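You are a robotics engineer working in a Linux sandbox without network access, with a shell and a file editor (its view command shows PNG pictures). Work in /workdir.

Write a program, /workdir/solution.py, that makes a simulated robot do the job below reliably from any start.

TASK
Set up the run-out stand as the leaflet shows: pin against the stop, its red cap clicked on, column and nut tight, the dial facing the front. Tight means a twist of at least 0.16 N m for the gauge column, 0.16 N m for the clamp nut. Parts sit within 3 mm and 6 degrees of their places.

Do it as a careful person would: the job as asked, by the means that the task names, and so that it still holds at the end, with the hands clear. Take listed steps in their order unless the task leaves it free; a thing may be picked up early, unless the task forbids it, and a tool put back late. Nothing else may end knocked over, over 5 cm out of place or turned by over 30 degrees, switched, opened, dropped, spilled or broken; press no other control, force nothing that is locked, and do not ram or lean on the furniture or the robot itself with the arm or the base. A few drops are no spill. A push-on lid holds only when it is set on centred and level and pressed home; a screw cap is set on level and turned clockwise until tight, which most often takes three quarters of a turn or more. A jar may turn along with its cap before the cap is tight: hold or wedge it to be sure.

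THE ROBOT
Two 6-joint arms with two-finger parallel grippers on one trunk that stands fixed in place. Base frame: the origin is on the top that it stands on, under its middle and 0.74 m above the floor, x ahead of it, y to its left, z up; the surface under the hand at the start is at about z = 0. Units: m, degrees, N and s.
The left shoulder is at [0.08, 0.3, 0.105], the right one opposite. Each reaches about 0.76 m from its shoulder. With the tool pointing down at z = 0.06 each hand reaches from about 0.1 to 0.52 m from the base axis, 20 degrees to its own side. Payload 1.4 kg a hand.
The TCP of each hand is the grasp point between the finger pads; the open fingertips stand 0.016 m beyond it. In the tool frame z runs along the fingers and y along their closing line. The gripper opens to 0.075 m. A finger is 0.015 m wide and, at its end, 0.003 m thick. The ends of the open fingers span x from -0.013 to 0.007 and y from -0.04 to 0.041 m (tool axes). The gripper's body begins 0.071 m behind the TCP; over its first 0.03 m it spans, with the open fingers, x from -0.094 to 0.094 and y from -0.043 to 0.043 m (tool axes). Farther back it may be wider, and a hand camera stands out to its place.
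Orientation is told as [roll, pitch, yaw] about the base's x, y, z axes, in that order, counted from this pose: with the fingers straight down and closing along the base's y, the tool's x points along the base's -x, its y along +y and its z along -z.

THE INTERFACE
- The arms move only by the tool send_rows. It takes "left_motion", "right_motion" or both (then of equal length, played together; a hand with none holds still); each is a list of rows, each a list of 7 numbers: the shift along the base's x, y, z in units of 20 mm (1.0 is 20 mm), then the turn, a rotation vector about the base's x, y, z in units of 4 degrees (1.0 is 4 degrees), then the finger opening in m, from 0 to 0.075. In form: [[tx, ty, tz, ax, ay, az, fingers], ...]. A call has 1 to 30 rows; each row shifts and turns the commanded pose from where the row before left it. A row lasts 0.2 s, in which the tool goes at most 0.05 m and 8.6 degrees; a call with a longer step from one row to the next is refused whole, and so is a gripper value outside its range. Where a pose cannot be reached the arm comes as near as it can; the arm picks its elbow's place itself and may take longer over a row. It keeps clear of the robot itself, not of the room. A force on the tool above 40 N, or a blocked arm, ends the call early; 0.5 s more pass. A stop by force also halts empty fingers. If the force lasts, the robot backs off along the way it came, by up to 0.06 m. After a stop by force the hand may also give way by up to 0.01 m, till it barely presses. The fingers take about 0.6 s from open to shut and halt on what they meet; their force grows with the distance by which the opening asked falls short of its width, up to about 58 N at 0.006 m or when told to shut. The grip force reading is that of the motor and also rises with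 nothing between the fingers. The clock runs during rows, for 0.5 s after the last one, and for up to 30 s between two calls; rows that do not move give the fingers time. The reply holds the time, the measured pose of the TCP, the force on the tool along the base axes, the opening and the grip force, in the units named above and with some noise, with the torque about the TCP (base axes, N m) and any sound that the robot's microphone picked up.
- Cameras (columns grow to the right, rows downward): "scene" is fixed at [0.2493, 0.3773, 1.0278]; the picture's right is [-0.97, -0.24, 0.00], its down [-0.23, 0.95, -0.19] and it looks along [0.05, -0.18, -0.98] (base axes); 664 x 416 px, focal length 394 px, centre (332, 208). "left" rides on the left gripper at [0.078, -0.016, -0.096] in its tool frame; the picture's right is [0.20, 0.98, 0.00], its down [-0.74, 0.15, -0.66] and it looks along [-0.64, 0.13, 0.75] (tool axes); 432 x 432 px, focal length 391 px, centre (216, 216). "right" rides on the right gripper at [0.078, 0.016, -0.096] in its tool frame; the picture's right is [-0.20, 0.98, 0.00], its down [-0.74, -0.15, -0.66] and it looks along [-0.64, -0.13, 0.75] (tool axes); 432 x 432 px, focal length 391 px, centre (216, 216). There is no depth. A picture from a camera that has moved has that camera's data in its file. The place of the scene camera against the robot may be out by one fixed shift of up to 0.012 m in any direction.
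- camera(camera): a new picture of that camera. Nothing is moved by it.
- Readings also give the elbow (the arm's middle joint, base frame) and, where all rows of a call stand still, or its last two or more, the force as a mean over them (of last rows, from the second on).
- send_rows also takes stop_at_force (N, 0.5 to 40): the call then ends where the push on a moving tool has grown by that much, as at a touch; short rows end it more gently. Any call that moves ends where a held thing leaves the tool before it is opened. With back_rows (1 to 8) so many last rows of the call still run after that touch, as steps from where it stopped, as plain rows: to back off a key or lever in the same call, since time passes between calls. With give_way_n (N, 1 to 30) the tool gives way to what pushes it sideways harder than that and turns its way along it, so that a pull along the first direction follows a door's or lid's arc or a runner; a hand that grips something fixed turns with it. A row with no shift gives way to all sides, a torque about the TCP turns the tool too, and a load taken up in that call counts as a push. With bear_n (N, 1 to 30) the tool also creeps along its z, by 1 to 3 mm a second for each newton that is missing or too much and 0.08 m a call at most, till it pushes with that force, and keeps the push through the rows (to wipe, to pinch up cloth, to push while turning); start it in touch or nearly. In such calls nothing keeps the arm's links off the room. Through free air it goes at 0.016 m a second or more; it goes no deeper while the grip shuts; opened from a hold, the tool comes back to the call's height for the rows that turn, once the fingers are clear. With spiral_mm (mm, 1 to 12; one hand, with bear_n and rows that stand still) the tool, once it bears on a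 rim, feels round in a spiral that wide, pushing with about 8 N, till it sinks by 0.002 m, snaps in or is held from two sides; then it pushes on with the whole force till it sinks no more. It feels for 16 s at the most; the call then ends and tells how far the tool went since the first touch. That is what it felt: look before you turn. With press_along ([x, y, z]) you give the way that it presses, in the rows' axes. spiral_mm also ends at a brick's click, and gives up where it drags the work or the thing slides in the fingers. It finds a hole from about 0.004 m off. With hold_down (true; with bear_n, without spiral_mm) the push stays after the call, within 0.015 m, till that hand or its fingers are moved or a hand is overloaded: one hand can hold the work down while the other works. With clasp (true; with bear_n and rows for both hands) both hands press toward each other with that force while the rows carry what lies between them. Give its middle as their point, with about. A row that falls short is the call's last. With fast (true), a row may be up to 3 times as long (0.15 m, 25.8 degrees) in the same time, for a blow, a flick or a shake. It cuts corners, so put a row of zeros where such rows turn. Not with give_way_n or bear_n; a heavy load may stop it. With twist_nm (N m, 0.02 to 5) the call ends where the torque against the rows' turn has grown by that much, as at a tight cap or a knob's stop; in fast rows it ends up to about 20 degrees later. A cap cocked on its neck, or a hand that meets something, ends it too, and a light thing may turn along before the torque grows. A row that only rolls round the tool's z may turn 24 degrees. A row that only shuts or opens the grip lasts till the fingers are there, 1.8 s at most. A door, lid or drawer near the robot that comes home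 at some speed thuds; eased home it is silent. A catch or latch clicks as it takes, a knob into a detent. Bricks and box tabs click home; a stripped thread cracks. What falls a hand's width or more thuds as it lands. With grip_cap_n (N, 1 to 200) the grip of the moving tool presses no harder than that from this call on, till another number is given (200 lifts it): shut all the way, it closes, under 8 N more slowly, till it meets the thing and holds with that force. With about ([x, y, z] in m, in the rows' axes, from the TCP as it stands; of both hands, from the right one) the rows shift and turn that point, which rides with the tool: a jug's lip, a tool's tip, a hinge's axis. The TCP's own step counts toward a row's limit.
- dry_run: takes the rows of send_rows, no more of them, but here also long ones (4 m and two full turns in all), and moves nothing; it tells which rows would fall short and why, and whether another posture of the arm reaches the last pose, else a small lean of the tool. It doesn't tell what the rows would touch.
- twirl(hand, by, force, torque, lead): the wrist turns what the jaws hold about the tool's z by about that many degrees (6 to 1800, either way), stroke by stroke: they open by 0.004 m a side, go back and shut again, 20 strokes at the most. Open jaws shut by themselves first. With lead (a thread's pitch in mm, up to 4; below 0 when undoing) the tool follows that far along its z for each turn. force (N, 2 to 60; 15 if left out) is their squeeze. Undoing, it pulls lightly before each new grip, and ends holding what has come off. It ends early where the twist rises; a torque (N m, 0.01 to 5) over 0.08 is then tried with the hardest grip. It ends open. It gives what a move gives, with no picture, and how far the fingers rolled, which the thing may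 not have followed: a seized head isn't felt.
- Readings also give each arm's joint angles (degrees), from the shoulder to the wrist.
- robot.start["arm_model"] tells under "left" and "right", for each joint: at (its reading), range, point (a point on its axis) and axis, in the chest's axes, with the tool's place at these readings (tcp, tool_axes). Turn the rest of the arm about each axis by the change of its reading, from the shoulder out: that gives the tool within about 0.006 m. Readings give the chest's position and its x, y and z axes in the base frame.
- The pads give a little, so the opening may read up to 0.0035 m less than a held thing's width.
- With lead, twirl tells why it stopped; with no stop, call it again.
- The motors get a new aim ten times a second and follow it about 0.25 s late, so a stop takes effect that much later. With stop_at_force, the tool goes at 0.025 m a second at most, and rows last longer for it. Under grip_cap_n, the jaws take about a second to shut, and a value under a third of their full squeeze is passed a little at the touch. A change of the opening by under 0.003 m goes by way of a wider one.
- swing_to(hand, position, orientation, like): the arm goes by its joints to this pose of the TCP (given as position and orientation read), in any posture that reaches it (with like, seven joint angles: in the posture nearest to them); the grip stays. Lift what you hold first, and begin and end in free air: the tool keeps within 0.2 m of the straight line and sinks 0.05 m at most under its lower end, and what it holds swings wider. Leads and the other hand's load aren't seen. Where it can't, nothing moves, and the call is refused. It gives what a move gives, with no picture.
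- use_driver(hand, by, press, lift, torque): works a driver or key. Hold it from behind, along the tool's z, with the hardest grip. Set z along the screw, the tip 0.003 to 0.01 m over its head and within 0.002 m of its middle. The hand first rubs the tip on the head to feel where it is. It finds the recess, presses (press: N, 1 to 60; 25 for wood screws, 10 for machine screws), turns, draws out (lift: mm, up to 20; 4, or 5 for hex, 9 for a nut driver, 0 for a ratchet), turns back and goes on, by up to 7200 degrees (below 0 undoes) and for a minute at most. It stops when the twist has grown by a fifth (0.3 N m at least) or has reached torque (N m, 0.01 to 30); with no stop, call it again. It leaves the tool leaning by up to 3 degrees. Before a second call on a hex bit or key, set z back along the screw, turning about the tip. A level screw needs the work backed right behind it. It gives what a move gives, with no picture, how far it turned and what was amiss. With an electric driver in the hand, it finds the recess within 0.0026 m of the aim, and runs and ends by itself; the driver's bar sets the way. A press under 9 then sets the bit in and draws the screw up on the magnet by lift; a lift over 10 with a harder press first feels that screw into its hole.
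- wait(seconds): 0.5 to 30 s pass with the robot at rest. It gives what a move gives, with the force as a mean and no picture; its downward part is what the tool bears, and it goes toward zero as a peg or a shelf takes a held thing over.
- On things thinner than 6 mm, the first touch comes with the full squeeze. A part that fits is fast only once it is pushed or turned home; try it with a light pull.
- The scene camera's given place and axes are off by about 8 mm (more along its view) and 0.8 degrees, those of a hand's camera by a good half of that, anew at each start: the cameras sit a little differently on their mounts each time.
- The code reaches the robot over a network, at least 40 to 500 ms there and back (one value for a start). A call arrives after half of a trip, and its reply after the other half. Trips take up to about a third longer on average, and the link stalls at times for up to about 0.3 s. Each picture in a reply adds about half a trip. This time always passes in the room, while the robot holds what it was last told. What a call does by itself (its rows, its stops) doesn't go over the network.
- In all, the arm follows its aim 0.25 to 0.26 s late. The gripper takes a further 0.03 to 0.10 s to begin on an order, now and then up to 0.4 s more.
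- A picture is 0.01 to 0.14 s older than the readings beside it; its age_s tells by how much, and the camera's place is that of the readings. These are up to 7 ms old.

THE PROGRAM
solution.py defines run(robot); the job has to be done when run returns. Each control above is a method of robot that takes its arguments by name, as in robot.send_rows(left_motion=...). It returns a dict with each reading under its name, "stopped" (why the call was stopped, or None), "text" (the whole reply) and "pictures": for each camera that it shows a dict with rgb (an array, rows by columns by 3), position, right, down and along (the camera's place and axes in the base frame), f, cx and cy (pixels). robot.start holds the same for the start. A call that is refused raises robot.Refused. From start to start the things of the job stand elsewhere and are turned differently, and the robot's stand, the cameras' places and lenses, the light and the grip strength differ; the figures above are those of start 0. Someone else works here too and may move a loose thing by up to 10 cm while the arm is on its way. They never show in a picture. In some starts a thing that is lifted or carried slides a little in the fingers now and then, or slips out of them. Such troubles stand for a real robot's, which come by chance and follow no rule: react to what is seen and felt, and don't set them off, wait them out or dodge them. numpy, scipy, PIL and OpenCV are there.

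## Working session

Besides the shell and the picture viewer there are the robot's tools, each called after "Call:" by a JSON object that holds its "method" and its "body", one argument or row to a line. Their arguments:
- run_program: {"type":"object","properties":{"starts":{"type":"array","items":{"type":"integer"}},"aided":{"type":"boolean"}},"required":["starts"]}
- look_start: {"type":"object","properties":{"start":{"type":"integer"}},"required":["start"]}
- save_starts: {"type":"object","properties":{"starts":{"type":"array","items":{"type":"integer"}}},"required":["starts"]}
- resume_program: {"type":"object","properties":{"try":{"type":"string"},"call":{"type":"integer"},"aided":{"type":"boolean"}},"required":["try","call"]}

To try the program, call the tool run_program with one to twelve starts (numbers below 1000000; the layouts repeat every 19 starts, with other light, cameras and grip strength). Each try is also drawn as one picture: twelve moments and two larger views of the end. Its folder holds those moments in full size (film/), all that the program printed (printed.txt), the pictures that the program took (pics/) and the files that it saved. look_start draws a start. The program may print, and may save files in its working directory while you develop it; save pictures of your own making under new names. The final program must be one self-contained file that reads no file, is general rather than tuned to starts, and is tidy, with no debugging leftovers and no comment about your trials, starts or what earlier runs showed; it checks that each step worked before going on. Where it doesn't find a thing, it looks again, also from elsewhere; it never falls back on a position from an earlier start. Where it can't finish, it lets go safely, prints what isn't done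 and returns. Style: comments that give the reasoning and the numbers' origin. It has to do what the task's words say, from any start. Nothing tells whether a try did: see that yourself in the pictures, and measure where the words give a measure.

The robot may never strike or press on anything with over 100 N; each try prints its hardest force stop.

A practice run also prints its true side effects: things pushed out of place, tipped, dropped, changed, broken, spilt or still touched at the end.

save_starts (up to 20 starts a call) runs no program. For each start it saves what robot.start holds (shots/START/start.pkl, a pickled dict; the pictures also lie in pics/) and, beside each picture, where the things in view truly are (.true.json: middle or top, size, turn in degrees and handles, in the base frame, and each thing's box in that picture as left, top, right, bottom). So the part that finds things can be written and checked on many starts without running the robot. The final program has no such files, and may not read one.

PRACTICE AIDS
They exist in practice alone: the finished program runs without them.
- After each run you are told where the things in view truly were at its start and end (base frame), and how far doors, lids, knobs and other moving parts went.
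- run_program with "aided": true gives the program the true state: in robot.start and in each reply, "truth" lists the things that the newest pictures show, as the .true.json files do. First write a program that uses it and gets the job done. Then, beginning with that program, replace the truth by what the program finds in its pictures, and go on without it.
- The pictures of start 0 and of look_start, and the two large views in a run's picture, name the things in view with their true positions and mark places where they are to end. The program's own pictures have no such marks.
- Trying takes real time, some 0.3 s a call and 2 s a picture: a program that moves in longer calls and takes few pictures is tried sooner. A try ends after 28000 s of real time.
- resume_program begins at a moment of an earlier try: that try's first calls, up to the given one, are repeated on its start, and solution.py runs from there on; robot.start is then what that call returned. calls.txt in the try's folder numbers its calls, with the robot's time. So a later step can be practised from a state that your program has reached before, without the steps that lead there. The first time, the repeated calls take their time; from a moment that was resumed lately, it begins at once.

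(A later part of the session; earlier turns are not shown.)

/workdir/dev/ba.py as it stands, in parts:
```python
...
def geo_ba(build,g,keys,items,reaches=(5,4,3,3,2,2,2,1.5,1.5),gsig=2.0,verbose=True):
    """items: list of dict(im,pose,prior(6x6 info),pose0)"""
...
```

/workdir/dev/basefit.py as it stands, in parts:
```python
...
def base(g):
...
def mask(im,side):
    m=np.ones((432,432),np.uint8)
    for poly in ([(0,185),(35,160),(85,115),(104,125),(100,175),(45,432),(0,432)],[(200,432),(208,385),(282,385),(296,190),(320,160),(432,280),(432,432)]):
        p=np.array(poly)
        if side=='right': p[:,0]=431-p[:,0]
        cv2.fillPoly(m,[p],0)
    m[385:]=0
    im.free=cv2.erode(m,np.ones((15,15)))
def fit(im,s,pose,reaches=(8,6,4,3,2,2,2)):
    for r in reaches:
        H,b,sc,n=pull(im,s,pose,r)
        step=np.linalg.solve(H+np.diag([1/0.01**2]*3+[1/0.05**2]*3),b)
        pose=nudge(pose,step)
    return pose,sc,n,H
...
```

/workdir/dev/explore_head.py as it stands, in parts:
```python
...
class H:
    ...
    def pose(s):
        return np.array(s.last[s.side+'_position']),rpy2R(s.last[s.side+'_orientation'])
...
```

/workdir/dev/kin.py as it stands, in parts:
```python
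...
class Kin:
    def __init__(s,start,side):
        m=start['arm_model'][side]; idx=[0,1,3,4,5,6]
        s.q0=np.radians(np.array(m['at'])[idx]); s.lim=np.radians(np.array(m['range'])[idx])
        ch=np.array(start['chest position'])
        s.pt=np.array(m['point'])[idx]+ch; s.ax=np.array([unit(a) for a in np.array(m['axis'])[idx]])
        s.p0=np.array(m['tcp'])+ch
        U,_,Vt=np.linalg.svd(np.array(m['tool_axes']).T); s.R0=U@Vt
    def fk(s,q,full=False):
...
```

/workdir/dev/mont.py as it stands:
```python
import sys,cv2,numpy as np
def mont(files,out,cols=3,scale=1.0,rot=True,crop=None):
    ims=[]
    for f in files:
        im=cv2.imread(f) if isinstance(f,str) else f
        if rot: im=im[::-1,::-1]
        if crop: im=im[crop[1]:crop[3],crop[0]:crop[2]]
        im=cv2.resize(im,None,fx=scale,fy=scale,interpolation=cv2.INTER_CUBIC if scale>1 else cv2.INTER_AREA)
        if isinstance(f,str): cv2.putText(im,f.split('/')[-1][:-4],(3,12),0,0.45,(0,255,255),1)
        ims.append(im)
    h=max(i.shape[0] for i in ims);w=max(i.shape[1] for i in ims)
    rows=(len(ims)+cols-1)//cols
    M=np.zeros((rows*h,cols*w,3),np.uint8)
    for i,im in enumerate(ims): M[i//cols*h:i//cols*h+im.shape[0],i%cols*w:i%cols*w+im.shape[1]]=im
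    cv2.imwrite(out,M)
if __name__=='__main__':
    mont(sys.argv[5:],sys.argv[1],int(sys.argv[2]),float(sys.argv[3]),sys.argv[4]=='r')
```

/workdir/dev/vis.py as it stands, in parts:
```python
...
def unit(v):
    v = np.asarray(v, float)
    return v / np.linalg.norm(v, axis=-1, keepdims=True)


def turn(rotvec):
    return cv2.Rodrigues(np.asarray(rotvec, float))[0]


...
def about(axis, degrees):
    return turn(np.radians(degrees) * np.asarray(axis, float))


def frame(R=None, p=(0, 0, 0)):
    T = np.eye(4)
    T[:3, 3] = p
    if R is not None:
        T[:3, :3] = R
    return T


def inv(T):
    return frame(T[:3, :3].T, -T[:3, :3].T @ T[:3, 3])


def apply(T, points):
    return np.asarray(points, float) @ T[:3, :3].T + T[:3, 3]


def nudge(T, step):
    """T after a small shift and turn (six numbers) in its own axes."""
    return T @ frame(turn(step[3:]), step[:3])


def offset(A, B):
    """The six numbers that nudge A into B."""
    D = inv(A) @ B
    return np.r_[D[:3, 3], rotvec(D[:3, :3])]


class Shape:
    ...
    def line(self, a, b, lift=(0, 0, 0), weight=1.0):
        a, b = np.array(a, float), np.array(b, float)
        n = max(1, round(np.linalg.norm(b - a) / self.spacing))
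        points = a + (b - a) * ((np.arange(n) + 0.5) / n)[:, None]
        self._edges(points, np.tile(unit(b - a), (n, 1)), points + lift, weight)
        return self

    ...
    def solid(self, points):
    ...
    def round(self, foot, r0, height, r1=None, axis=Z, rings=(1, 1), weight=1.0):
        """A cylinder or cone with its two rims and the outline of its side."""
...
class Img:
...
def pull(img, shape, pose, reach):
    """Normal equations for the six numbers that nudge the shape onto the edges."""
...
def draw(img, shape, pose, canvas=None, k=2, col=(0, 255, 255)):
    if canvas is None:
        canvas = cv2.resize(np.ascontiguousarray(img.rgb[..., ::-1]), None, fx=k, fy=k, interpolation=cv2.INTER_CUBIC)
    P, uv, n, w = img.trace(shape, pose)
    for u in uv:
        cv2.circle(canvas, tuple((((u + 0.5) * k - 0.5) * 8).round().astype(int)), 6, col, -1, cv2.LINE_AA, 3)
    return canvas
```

```bash
cd /workdir; cat runs/009_start1/log.txt | head -48
```

```text
go 2.6 [ 0.9  2.  -2.4] [-0.54  0.15  0.38 -0.56 -0.36 -1.54] [0.4, -0.3, -1.2]
go 4.4 [-3.2  1.6 -1.1] [-0.18 -0.47  0.84 -0.08 -0.51 -1.18] [-0.5, 1.0, -1.3]
wait 5.4 [-3.1  1.  -1.6] [-0.11 -0.39  0.86 -0.18 -0.41 -0.61] [-0.8, 0.5, -0.2]
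wait 6.5 [-3.   1.  -1.6] [-0.11 -0.37  0.84 -0.18 -0.41 -0.61] [-0.6, 0.6, -0.6]
wait 8.0 [-3.   1.  -1.6] [-0.11 -0.37  0.84 -0.18 -0.41 -0.61] [-1.3, 0.7, 0.4]
wait 10.6 [-2.9  1.  -1.6] [-0.12 -0.35  0.82 -0.18 -0.41 -0.62] [-0.2, -0.3, -0.2]
wait 15.2 [-2.8  1.  -1.6] [-0.14 -0.43  0.88 -0.27 -0.41 -0.54] [0.2, 0.4, -0.5]
step[1, 0, 0] 15.9 [-2.4  0.9 -1.2] [-0.15 -0.35  0.71 -0.17 -0.41 -0.55] [-1.4, 0.5, 0.1]
wait 17.5 [-2.2  0.7 -1.1] [-0.13 -0.39  0.71 -0.23 -0.4  -0.53] [-1.2, 0.1, -0.2]
wait 21.1 [-2.   0.6 -1.1] [-0.13 -0.34  0.65 -0.23 -0.4  -0.53] [-0.9, 0.7, -1.1]
step[0, 1, 0] 21.8 [-1.6  0.3 -1. ] [-0.12 -0.24  0.52 -0.19 -0.4  -0.42] [-0.5, 0.4, -0.7]
wait 23.4 [-1.6  0.3 -1. ] [-0.12 -0.24  0.52 -0.19 -0.4  -0.42] [-0.8, -0.5, -0.6]
wait 26.9 [-1.5  0.3 -1. ] [-0.12 -0.22  0.49 -0.19 -0.4  -0.42] [-1.3, 0.1, 0.1]
step[0, 0, 1] 27.7 [-0.9 -0.7 -1.2] [ 0.03 -0.1   0.39 -0.3  -0.4  -0.37] [-0.9, -0.4, -0.5]
wait 29.3 [-0.8 -0.7 -1.1] [ 0.02 -0.18  0.44 -0.37 -0.4  -0.38] [-1.9, 0.3, -0.8]
wait 32.8 [-0.6 -0.7 -1. ] [ 0.01 -0.14  0.37 -0.34 -0.4  -0.39] [-0.1, 0.3, -0.3]
step[-3, -3, -3] 33.6 [-2.8  0.  -1.2] [ 0.05  0.02  0.36  0.2  -0.42 -0.45] [1.4, -0.8, 0.3]
wait 35.1 [-2.7 -0.3 -1.3] [ 0.08 -0.03  0.42  0.09 -0.42 -0.32] [2.3, -1.1, -0.2]
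wait 38.7 [-2.9 -0.3 -1.3] [ 0.09  0.02  0.38  0.18 -0.43 -0.31] [-0.1, 0.5, 0.2]
dither 42.3 [-1.8 -1.  -0.1] [ 0.24  0.09 -0.01  0.31 -0.12  0.24] [0.0, 0.1, 0.2]
wait 43.8 [-1.7 -1.   0. ] [ 0.24  0.02  0.03  0.24 -0.12  0.24] [1.0, -0.4, -0.1]
dither 47.4 [-1.3  0.6 -0.3] [ 0.06  0.07  0.06  0.27  0.08 -0.14] [-0.3, 0.5, -0.7]
wait 48.9 [-1.3  0.3 -0.2] [ 0.13  0.1   0.01  0.3   0.08 -0.17] [0.1, -0.6, 0.0]
dither 52.5 [-0.5  0.2  0.7] [ 0.05  0.06 -0.19  0.34  0.09  0.05] [-1.6, 0.0, -0.9]
wait 54.1 [-0.4  0.1  0.7] [ 0.06  0.08 -0.22  0.34  0.09  0.06] [-1.7, 0.8, -0.8]
up 58.6 [ 0.3  0.4 -0.5] [-0.05  0.03  0.08 -0.11  0.1   0.05] [1.1, -0.6, -0.4]
slowdown 62.2 [-1.6  1.2  0.9] [-0.08 -0.16  0.03  0.44  0.08  0.12] [-0.4, -0.3, 0.4]
wait 63.7 [-1.4  1.2  0.7] [-0.09 -0.12  0.02  0.4   0.08  0.11] [-0.4, 0.5, -0.8]
hover 68.2 [-1.7  1.5  1.7] [-0.16 -0.37  0.06  0.51  0.09  0.34] [-1.1, 0.1, 0.4]
touch 71.0 [-1.3  0.6 14.6] [-0.03 -1.01 -2.25  3.76  0.08  0.37] [1.0, -1.1, 2.5]
stopped in row 11 (left hand): the force on the tool changed by as much as was asked; the commanded pose now lies on the row's line, as far along as the tool got [0.3  0.2  0.04]
wait 73.6 [0.4 0.3 0.1] [-0.12 -0.05  0.02 -0.07 -0.09 -0.22] [0.3, -1.4, 0.4]
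push 74.4 [0.4 0.  2.5] [-0.06 -0.3  -0.28  0.38 -0.09 -0.16] [2.5, -0.9, 8.5]
push 75.2 [0.5 0.2 4.7] [-0.1  -0.75 -0.33  0.58 -0.08 -0.2 ] [3.7, -1.9, 17.5]
push 75.9 [-0.8  0.5  6.5] [-0.05 -0.99 -0.45  1.13 -0.09 -0.25] [3.0, -1.3, 22.4]
push 76.7 [-1.7  0.8  8.8] [ 0.02 -1.28 -0.64  1.72  0.01 -0.18] [3.1, -2.6, 28.1]
push 77.5 [-2.4  1.2  9.6] [-0.01 -1.35 -0.72  2.07  0.   -0.21] [3.5, -2.4, 30.3]
wait 81.0 [-2.4  1.2  9.5] [-0.01 -1.34 -0.7   2.04  0.   -0.21] [3.6, -2.7, 29.1]
time: 81.0
left_position: [0.2963, 0.2018, 0.0341]
left_orientation: [0.1, 0.5, -19.8]
left_contact_force: [3.6, -2.7, 29.1]
left_mean force: [3.51, -2.5, 29.78]
left_moment: [-0.09, -0.16, 0.02]
left_finger_gap: 0.0
left_grip_force: 40.8
left_joint angles: [22.2, 10.2, 0.0, 114.6, 55.7, 90.1, 2.4]
left_elbow: [0.1241, 0.2738, 0.3648]
```

```bash
cd /workdir/dev; cat > arm.py <<'E'
from vis import *
DOWN = np.diag([-1.0, 1.0, -1.0])


def read_pose(reply, side):
    R = Rotation.from_euler('xyz', reply[side + '_orientation'], degrees=True).as_matrix()
    return frame(R @ DOWN, reply[side + '_position'])


class Arm:
    """Chain: turn about z, three hinges about y, then x and z through the wrist point."""

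    def __init__(self, start, side):
        model, real = start['arm_model'][side], [0, 1, 3, 4, 5, 6]
        chest = np.array(start['chest position'])
        point, axis = np.array(model['point'])[real] + chest, unit(np.array(model['axis'])[real])
        tool = frame(Rotation.from_matrix(np.array(model['tool_axes']).T).as_matrix(), model['tcp'] + chest)
        wrist = point[5] + axis[5] * (axis[5] @ (point[4] - point[5]))
        self.foot = np.r_[point[0, :2], 0.0]
        self.shoulder = np.array([np.linalg.norm((point[1] - self.foot)[:2]), point[1, 2]])
        self.links = np.linalg.norm(np.diff(np.r_[point[1:4], [wrist]], axis=0), axis=1)
        self.wrist = apply(inv(tool), wrist)
        q = self.solve(tool)
        sign = np.sign((self.chain(q)[1] * axis).sum(1))
        travel = np.radians(np.array(model['range'])[real] - np.array(model['at'])[real, None])
        self.limits = np.sort(q[:, None] + sign[:, None] * travel, axis=1)

    def chain(self, q):
        """The tool's pose, and each joint's axis and a point on it."""
        heading = turn(Z * q[0])
        pitch = np.cumsum(q[1:4])
        plane = self.shoulder + np.r_[[[0, 0]], np.cumsum(self.links[:, None] * np.c_[np.sin(pitch), np.cos(pitch)], 0)]
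        points = self.foot + np.outer(plane[:, 0], heading[:, 0]) + np.outer(plane[:, 1], Z)
        fore = heading @ turn(Y * pitch[2])
        R = fore @ turn(X * q[4]) @ turn(Z * q[5])
        axes = np.array([Z, heading[:, 1], heading[:, 1], heading[:, 1], fore[:, 0], R[:, 2]])
        return frame(R, points[3] - R @ self.wrist), axes, np.r_[[self.foot], points, points[3:]]

    def solve(self, T):
        """Joint angles for one pose or a stack of them; NaN beyond the arm's length."""
        R = T[..., :3, :3]
        w = T[..., :3, 3] + R @ self.wrist - self.foot
        heading = np.arctan2(w[..., 1], w[..., 0])
        c, s = np.cos(heading)[..., None], np.sin(heading)[..., None]
        ahead, left = c * R[..., 0, :] + s * R[..., 1, :], c * R[..., 1, :] - s * R[..., 0, :]
        pitch = np.arctan2(ahead[..., 2], R[..., 2, 2]) % (2 * np.pi)
        a, b, drop = self.links
        r = np.hypot(w[..., 0], w[..., 1]) - self.shoulder[0] - drop * np.sin(pitch)
        z = w[..., 2] - self.shoulder[1] - drop * np.cos(pitch)
        with np.errstate(invalid='ignore'):
            elbow = np.arccos((r * r + z * z - a * a - b * b) / (2 * a * b))
        lift = np.arctan2(r, z) - np.arctan2(b * np.sin(elbow), a + b * np.cos(elbow))
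        side, roll = -np.arcsin(np.clip(left[..., 2], -1, 1)), np.arctan2(left[..., 0], left[..., 1])
        return np.stack([heading, lift, elbow, pitch - lift - elbow, side, roll], -1)


class Survey:
    """Least squares for the joint offsets, the camera's mount and the things' places."""
    JITTER = np.radians(0.12)

    def __init__(self, arm, mount):
        self.arm, self.given_mount = arm, mount
        self.mount = mount.copy()
        self.mount_prior = (mount.copy(), np.diag(np.r_[[0.004] * 3, [0.007] * 3] ** -2.0))
        self.bias = np.zeros(9)
        self.bias_sigma = np.r_[0.0001, [0.045] * 5, [0.02] * 3]
        self.poses, self.priors, self.sights = {}, {}, []
        self.covariance = np.diag(np.r_[self.bias_sigma ** 2, np.diag(self.mount_prior[1]) ** -1])

    def spread(self, q):
        """How the nine bias terms enter the six joints."""
        pitch = np.cumsum(q[..., 1:4], -1)
        lever = np.sin(pitch) * [1, 0.9, 0.6]
        lever = np.cumsum(lever[..., ::-1] * [0.5, 0.7, 1], -1)[..., ::-1] - [1.0, 0.6, 0]
        S = np.zeros(q.shape + (9,))
        S[..., range(6), range(6)] = 1
        S[..., [1, 2, 3], [6, 7, 8]] = lever
        return S

    def true_joints(self, q):
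        return q + self.spread(q) @ self.bias

    def camera(self, q):
        return self.arm.chain(self.true_joints(q))[0] @ self.mount

    def jacobians(self, q, pose):
        """How a thing seems to move, in its own axes, with the joints and with the mount."""
        tool, axes, points = self.arm.chain(self.true_joints(q))
        R, p = pose[:3, :3], pose[:3, 3]
        joints = -np.c_[np.cross(axes, p - points) @ R, axes @ R].T
        camera = tool @ self.mount
        axes = camera[:3, :3].T
        mount = -np.r_[np.c_[axes @ R, np.zeros((3, 3))], np.c_[np.cross(axes, p - camera[:3, 3]) @ R, axes @ R]].T
        return inv(camera) @ pose, joints, mount

    def place(self, key, pose, sigma):
        self.poses[key] = pose
        self.priors[key] = (pose.copy(), np.diag(np.asarray(sigma, float) ** -2.0))

    def add(self, key, q, seen, H, b):
        joints = self.jacobians(q, self.poses[key])[1]
        noise = joints @ joints.T * self.JITTER ** 2 + np.diag(np.r_[[0.0002] * 3, [0.003] * 3] ** 2)
        soften = np.linalg.inv(np.eye(6) + H @ noise)
        self.sights.append((key, q, seen, soften @ H, soften @ b))

    def adjust(self, rounds=3):
        keys = list(self.poses)
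        size = 15 + 6 * len(keys)
        for _ in range(rounds):
            A, g = np.zeros((size, size)), np.zeros(size)
            A[:9, :9], g[:9] = np.diag(self.bias_sigma ** -2.0), -self.bias / self.bias_sigma ** 2
            blocks = [(self.mount, self.mount_prior)] + [(self.poses[k], self.priors[k]) for k in keys]
            for i, (now, (mean, weight)) in enumerate(blocks):
                at = slice(9 + 6 * i, 15 + 6 * i)
                A[at, at], g[at] = weight, weight @ offset(now, mean)
            self.res = []
            for key, q, seen, H, b in self.sights:
                expected, joints, mount = self.jacobians(q, self.poses[key])
                J = np.c_[joints @ self.spread(q), mount, np.eye(6)]
                at = np.r_[:15, 15 + 6 * keys.index(key) + np.arange(6)]
                miss = offset(expected, seen)
                trust = 1 / np.sqrt(1 + miss @ H @ miss / 12)
                self.res.append((miss, miss @ H @ miss))
                A[np.ix_(at, at)] += trust * J.T @ H @ J
                g[at] += trust * J.T @ (b + H @ miss)
            self.covariance = np.linalg.inv(A)
            step = self.covariance @ g
            self.bias += step[:9]
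            self.mount = nudge(self.mount, step[9:15])
            for i, key in enumerate(keys):
                self.poses[key] = nudge(self.poses[key], step[15 + 6 * i:21 + 6 * i])
E
cat > t4.py <<'E'
from basefit import *
from arm import *
np.set_printoptions(precision=2,suppress=True,linewidth=170)
U=np.array([1000]*3+[57.3]*3)
M=[]
for s in range(19):
    d=pickle.load(open(f'/workdir/shots/{s}/start.pkl','rb'))
    M.append([offset(np.eye(4),inv(read_pose(d,c))@Img(d['pictures'][c]).T)*U for c in('left','right')])
print(np.mean(M,0),np.std(M,0))
a=Arm(d,'left');print(a.links,a.wrist,a.shoulder,np.degrees(a.limits).T,np.degrees(Arm(d,'right').limits).T)
g=pickle.load(open('/workdir/tmp/gbase.pkl','rb'));s=base(g);out={}
for st in ['008_start15','008_start9','008_start1']:
    D=pickle.load(open(f'/workdir/runs/{st}/log.pkl','rb'));F=pickle.load(open(f'/workdir/tmp/{st}_fit.pkl','rb'))
    side=D['side'];arm=Arm(D['start'],side);B=D['B'];LL=[l for l in D['log'] if l['name']=='base']
    m=np.mean([offset(np.eye(4),inv(frame(l['pose'][1],l['pose'][0]))@Img(l['pic']).T) for l in LL],0);mount=nudge(np.eye(4),m)
    TB=frame(about(Z,B['yaw']),[*B['centre'][:2],0.003])
    for zs,sag in((0.001,1e-5),(0.001,0.02),(0.02,0.02)):
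      S=Survey(arm,mount);S.place('b',TB,[.05,.05,zs,1e-4,1e-4,.3]);S.bias_sigma[6:]=sag
      for l,f in zip(LL,F):
        if f[1]<0.72: continue
        im=Img(l['pic']);mask(im,side);pose=fit(im,s,f[0],(2,2))[0];H,b,sc,n=pull(im,s,pose,2)
        S.add('b',arm.solve(im.T@inv(mount)),pose,H,b)
      S.adjust(10);e=np.array([r[0] for r in S.res])
      print(st,len(e),e.std(0)*U,np.mean([r[1] for r in S.res]).round(1),'bias',np.degrees(S.bias),'mount',offset(mount,S.mount)*U,'base',(offset(TB,S.poses['b'])*U)[[0,1,2,5]])
      if zs<0.01: out[st]=(mount,S.mount)
    print('   sd',np.sqrt(np.diag(S.covariance))[:21]*np.r_[[57.3]*9,U,U])
pickle.dump(out,open('/workdir/tmp/mounts.pkl','wb'))
E
time python3 t4.py
```

```text
[[ 78.28 -16.18 -96.22 -34.34 -27.95  74.7 ]
 [ 78.39  16.02 -95.43 -29.5  -36.23  96.82]] [[0.21 0.23 0.13 0.06 0.06 0.04]
 [0.54 0.58 0.21 0.06 0.07 0.05]]
[0.26 0.25 0.07] [-0.04 -0.   -0.17] [0.02 0.1 ] [[-173.    -88.    -11.75  -74.24  -88.   -118.01]
 [ 148.    118.    161.25  101.76   88.    117.99]] [[-148.    -87.99  -11.79  -74.22  -88.   -117.99]
 [ 173.    118.01  161.21  101.78   88.    118.01]]
008_start15 45 [0.82 0.98 0.71 0.33 0.18 0.16] 4.9 bias [-0.    0.14  0.21  1.43  1.11  0.8   0.    0.    0.  ] mount [ 3.77  4.37 -3.57 -0.26 -0.13 -0.19] base [-2.05 -6.9   1.08  0.21]
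008_start15 45 [0.73 0.6  0.65 0.32 0.19 0.16] 4.0 bias [-0.    0.17  0.12  1.43  1.13  0.84  0.53  1.82  1.56] mount [ 3.7   4.11 -3.07 -0.24 -0.14 -0.2 ] base [-2.08 -7.09  0.88  0.18]
008_start15 45 [0.73 0.59 0.65 0.32 0.19 0.16] 4.0 bias [-0.    0.07  0.04  1.63  1.12  0.83  0.57  1.53  1.65] mount [ 3.72  4.46 -3.45 -0.24 -0.14 -0.2 ] base [-2.21 -7.54  2.32  0.19]
   sd [0.01 0.15 0.26 0.22 0.05 0.4  0.2  0.75 0.65 0.85 0.49 0.55 0.05 0.26 0.29 0.34 0.75 1.26 0.01 0.01 0.11]
008_start9 42 [0.76 0.67 0.64 0.19 0.25 0.21] 4.2 bias [-0.   -0.28 -0.27 -2.64 -2.46 -2.64  0.    0.    0.  ] mount [-1.24 -7.31  3.52 -0.11 -0.08 -0.11] base [-10.88   8.94   1.55   0.46]
008_start9 42 [0.74 0.51 0.57 0.18 0.27 0.21] 3.8 bias [-0.   -0.09 -0.04 -2.83 -2.46 -2.64  0.59  1.19  0.55] mount [-1.37 -7.22  3.5  -0.09 -0.07 -0.1 ] base [-10.65   8.57   0.74   0.45]
008_start9 42 [0.74 0.52 0.57 0.18 0.27 0.21] 3.8 bias [-0.   -0.14 -0.16 -2.67 -2.46 -2.63  0.56  1.03  0.44] mount [-1.38 -7.03  3.29 -0.09 -0.07 -0.1 ] base [-10.59   8.4    1.68   0.45]
   sd [0.01 0.14 0.26 0.23 0.07 0.4  0.21 0.61 0.55 0.88 0.52 0.57 0.07 0.26 0.3  0.34 0.59 1.12 0.01 0.01 0.11]
008_start1 40 [0.92 1.22 0.6  0.26 0.17 0.17] 4.5 bias [-0.   -0.11 -0.11  4.14 -2.37  3.49 -0.    0.    0.  ] mount [ 2.16  3.41  3.95 -0.34  0.35  0.34] base [  4.06 -16.62   5.69   0.27]
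008_start1 40 [0.75 0.82 0.51 0.27 0.16 0.17] 3.4 bias [-0.    0.01  0.22  3.72 -2.4   3.46  0.35  2.29  2.45] mount [ 2.15  3.3   4.21 -0.3   0.34  0.33] base [  4.06 -16.69   3.68   0.29]
008_start1 40 [0.64 0.74 0.45 0.25 0.16 0.17] 3.0 bias [-0.   -0.29 -0.48  4.66 -2.42  3.55  0.12  1.04  1.72] mount [ 2.26  4.21  3.26 -0.3   0.32  0.32] base [  4.26 -17.5    8.91   0.21]
   sd [0.01 0.14 0.28 0.25 0.06 0.4  0.23 0.73 0.61 0.84 0.53 0.58 0.07 0.26 0.29 0.38 0.53 1.17 0.01 0.01 0.11]
real	0m8.634s
user	0m6.940s
sys	0m1.788s
```

```bash
cd /workdir/dev; cat > t5.py <<'E'
from arm import *
import pickle
np.set_printoptions(precision=1,suppress=True)
M=pickle.load(open('/workdir/tmp/mounts.pkl','rb'))['008_start1'][1]
def ray(u,v): return M[:3,:3]@[(u/1.2-215.5)/390.6,(v/1.2-215.5)/390.6,1]
def bp(u,v,y):
    d=ray(u,v);return (M[:3,3]+d*(y-M[1,3])/d[1])*1000
for p in[(383,207),(368,237),(351,475),(388,206),(483,433)]: print(p,bp(*p,0.0375))
for p in[(111,156),(112,187),(42,490)]: print(p,bp(*p,-0.0375))
def tri(obs):
    A=[];b=[]
    for u,v,dy in obs:
        d=unit(ray(u,v));P=np.eye(3)-np.outer(d,d);A.append(P);b.append(P@(M[:3,3]-[0,dy,0]))
    return np.linalg.lstsq(np.vstack(A),np.hstack(b),rcond=None)[0]*1000
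print('tip+',tri([(387,205,.0375),(863-518,198,.025),(1347-1036,191,.015),(286,705-518,.0075)]))
print('tip-',tri([(105,153,-.0375),(672-518,162,-.025),(1227-1036,170,-.015),(219,693-518,-.0075)]))
print('knee+',tri([(432,272,.0375),(905-518,265,.025),(1381-1036,259,.015),(315,772-518,.0075),(795-518,768-518,0)]))
print('knee-',tri([(46,212,-.0375),(626-518,220,-.025),(1188-1036,226,-.015),(189,748-518,-.0075),(741-518,764-518,0)]))
print('root+',tri([(1478-1036,393,.015),(410,910-518,.0075),(885-518,905-518,0)]))
print('root-',tri([(40,903-518,-.0075),(617-518,910-518,0)]))
print('pad+',tri([(483,433,.0375),(935-518,427,.025),(1393-1036,421,.015),(318,934-518,.0075)]))
print('pad-',tri([(582-518,386,-.025),(1167-1036,395,-.015),(180,917-518,-.0075)]))
print('rail',tri([(262,478,.0375),(697-518,468,.025),(1146-1036,462,.015),(48,975-518,.0075)]))
E
python3 t5.py
```

```text
(383, 207) [ 6.5 37.5 12.4]
(368, 237) [-5.  37.5 13.1]
(351, 475) [-45.2  37.5 -39.6]
(388, 206) [ 8.7 37.5  9.8]
(483, 433) [ 11.2  37.5 -57.3]
(111, 156) [  6.1 -37.5  15.1]
(112, 187) [ -4.4 -37.5  16.3]
(42, 490) [-39.8 -37.5 -51.3]
tip+ [ 5.4  2.4 15.8]
tip- [ 6.6 -1.4 14.6]
knee+ [  8.    6.4 -14.7]
knee- [  8.6  -6.7 -15.1]
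root+ [  5.   22.3 -46.5]
root- [ 16.3 -22.2 -60.2]
pad+ [  6.8   3.5 -54.7]
pad- [  7.7  -3.9 -54.8]
rail [  5.8 -35.3 -64.7]
```

```bash
cd /workdir/dev; cat > t6.py <<'E'
from arm import *
from ba import geo_ba
from mont import mont
import pickle,ba
np.set_printoptions(precision=2,suppress=True)
MS=pickle.load(open('/workdir/tmp/mounts.pkl','rb'))
G=dict(z0=15.5,b0=-5,f0=6.5,i0=0.3,o0=2.5,z1=-15,b1=-25,f1=8,i1=1.5,o1=6.5,z2=-52,b2=-50,f2=8,i2=3.5,o2=24)
def fingers(g,gap):
    s=Shape(2.5)
    for sg in(-1,1):
        sec=[np.array([(g[a+k],sg*(gap*500+g[b+k]),g['z'+k]) for a,b in('bi','fi','fo','bo')]) for k in'012']
        s.line(sec[0][0],sec[0][1]).line(sec[0][1],sec[0][2])
        for a,b in zip(sec,sec[1:]):
            s.solid(np.r_[a,b])
            s.line(a[0],b[0]).line(a[2],b[2]).line(a[1],b[1],weight=0.3)
    return s
class GapImg(Img):
    def trace(self,shapes,pose): return Img.trace(self,shapes[self.gap],pose)
items=[];gaps=set()
for st in MS:
    D=pickle.load(open(f'/workdir/runs/{st}/log.pkl','rb'))
    for l in D['log'][:4]+D['log'][8:14:5]:
        im=GapImg(l['pic']);im.gap=round(l['gap'],4);gaps.add(im.gap);im.free[380:]=0
        pose=inv(MS[st][1]);items.append(dict(im=im,pose=pose,pose0=pose,st=st,prior=np.diag(np.r_[[0.0004]*3,[0.002]*3]**-2.0)))
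build=lambda g:{x:fingers(g,x) for x in gaps}
g=geo_ba(build,G,[k for k in G if k not in('z2',)],items,(8,8,6,6,5,4,3,3,2,2,2,2))
for it in items: print(it['st'],it['im'].gap,round(it['score'],2),offset(it['pose0'],it['pose'])*([1000]*3+[57.3]*3))
mont([draw(it['im'],build(g),it['pose']) for it in (items[1],items[12])],'/workdir/tmp/a.png',2,0.9,False)
E
python3 t6.py
```

```text
18 0.874 {'z0': 13.4, 'b0': -4.77, 'f0': 7.03, 'i0': -0.2, 'o0': 2.73, 'z1': -12.92, 'b1': -28.57, 'f1': 6.91, 'i1': 0.74, 'o1': 7.47, 'b2': -62.71, 'f2': 7.09, 'i2': 3.24, 'o2': 23.7}
008_start15 0.075 0.82 [ 0.42 -0.12  0.09  0.11 -0.01 -0.06]
008_start15 0.0499 0.87 [ 0.56 -0.06 -0.17  0.08 -0.   -0.06]
008_start15 0.03 0.89 [ 0.4  -0.14  0.01  0.1   0.02 -0.08]
008_start15 0.015 0.93 [ 0.4  -0.13  0.03  0.08  0.02 -0.04]
008_start15 0.0745 0.85 [ 0.35 -0.09  0.09  0.   -0.   -0.06]
008_start15 0.0745 0.85 [ 0.35 -0.15  0.12  0.07  0.01 -0.05]
008_start9 0.0751 0.91 [-0.43 -0.46 -0.22  0.07  0.03 -0.1 ]
008_start9 0.05 0.9 [-0.3  -0.53 -0.43  0.09  0.01 -0.13]
008_start9 0.03 0.91 [-0.32 -0.53 -0.37  0.03 -0.   -0.12]
008_start9 0.0151 0.92 [-0.37 -0.57 -0.37  0.03  0.01 -0.1 ]
008_start9 0.0746 0.86 [-0.25 -0.51 -0.5   0.07  0.01 -0.1 ]
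008_start9 0.0746 0.87 [-0.27 -0.48 -0.39  0.03  0.02 -0.11]
008_start1 0.0751 0.91 [-0.43  0.04  0.73 -0.2  -0.01  0.26]
008_start1 0.0498 0.92 [-0.01 -0.03  0.08 -0.19 -0.01  0.24]
008_start1 0.0302 0.9 [-0.35  0.04  0.54 -0.18  0.01  0.24]
008_start1 0.0151 0.92 [ 0.01 -0.01  0.07 -0.17  0.02  0.29]
008_start1 0.0745 0.77 [-0.19 -0.01  0.6  -0.25  0.01  0.22]
008_start1 0.0745 0.75 [-0.28 -0.    0.5  -0.19 -0.03  0.22]
```

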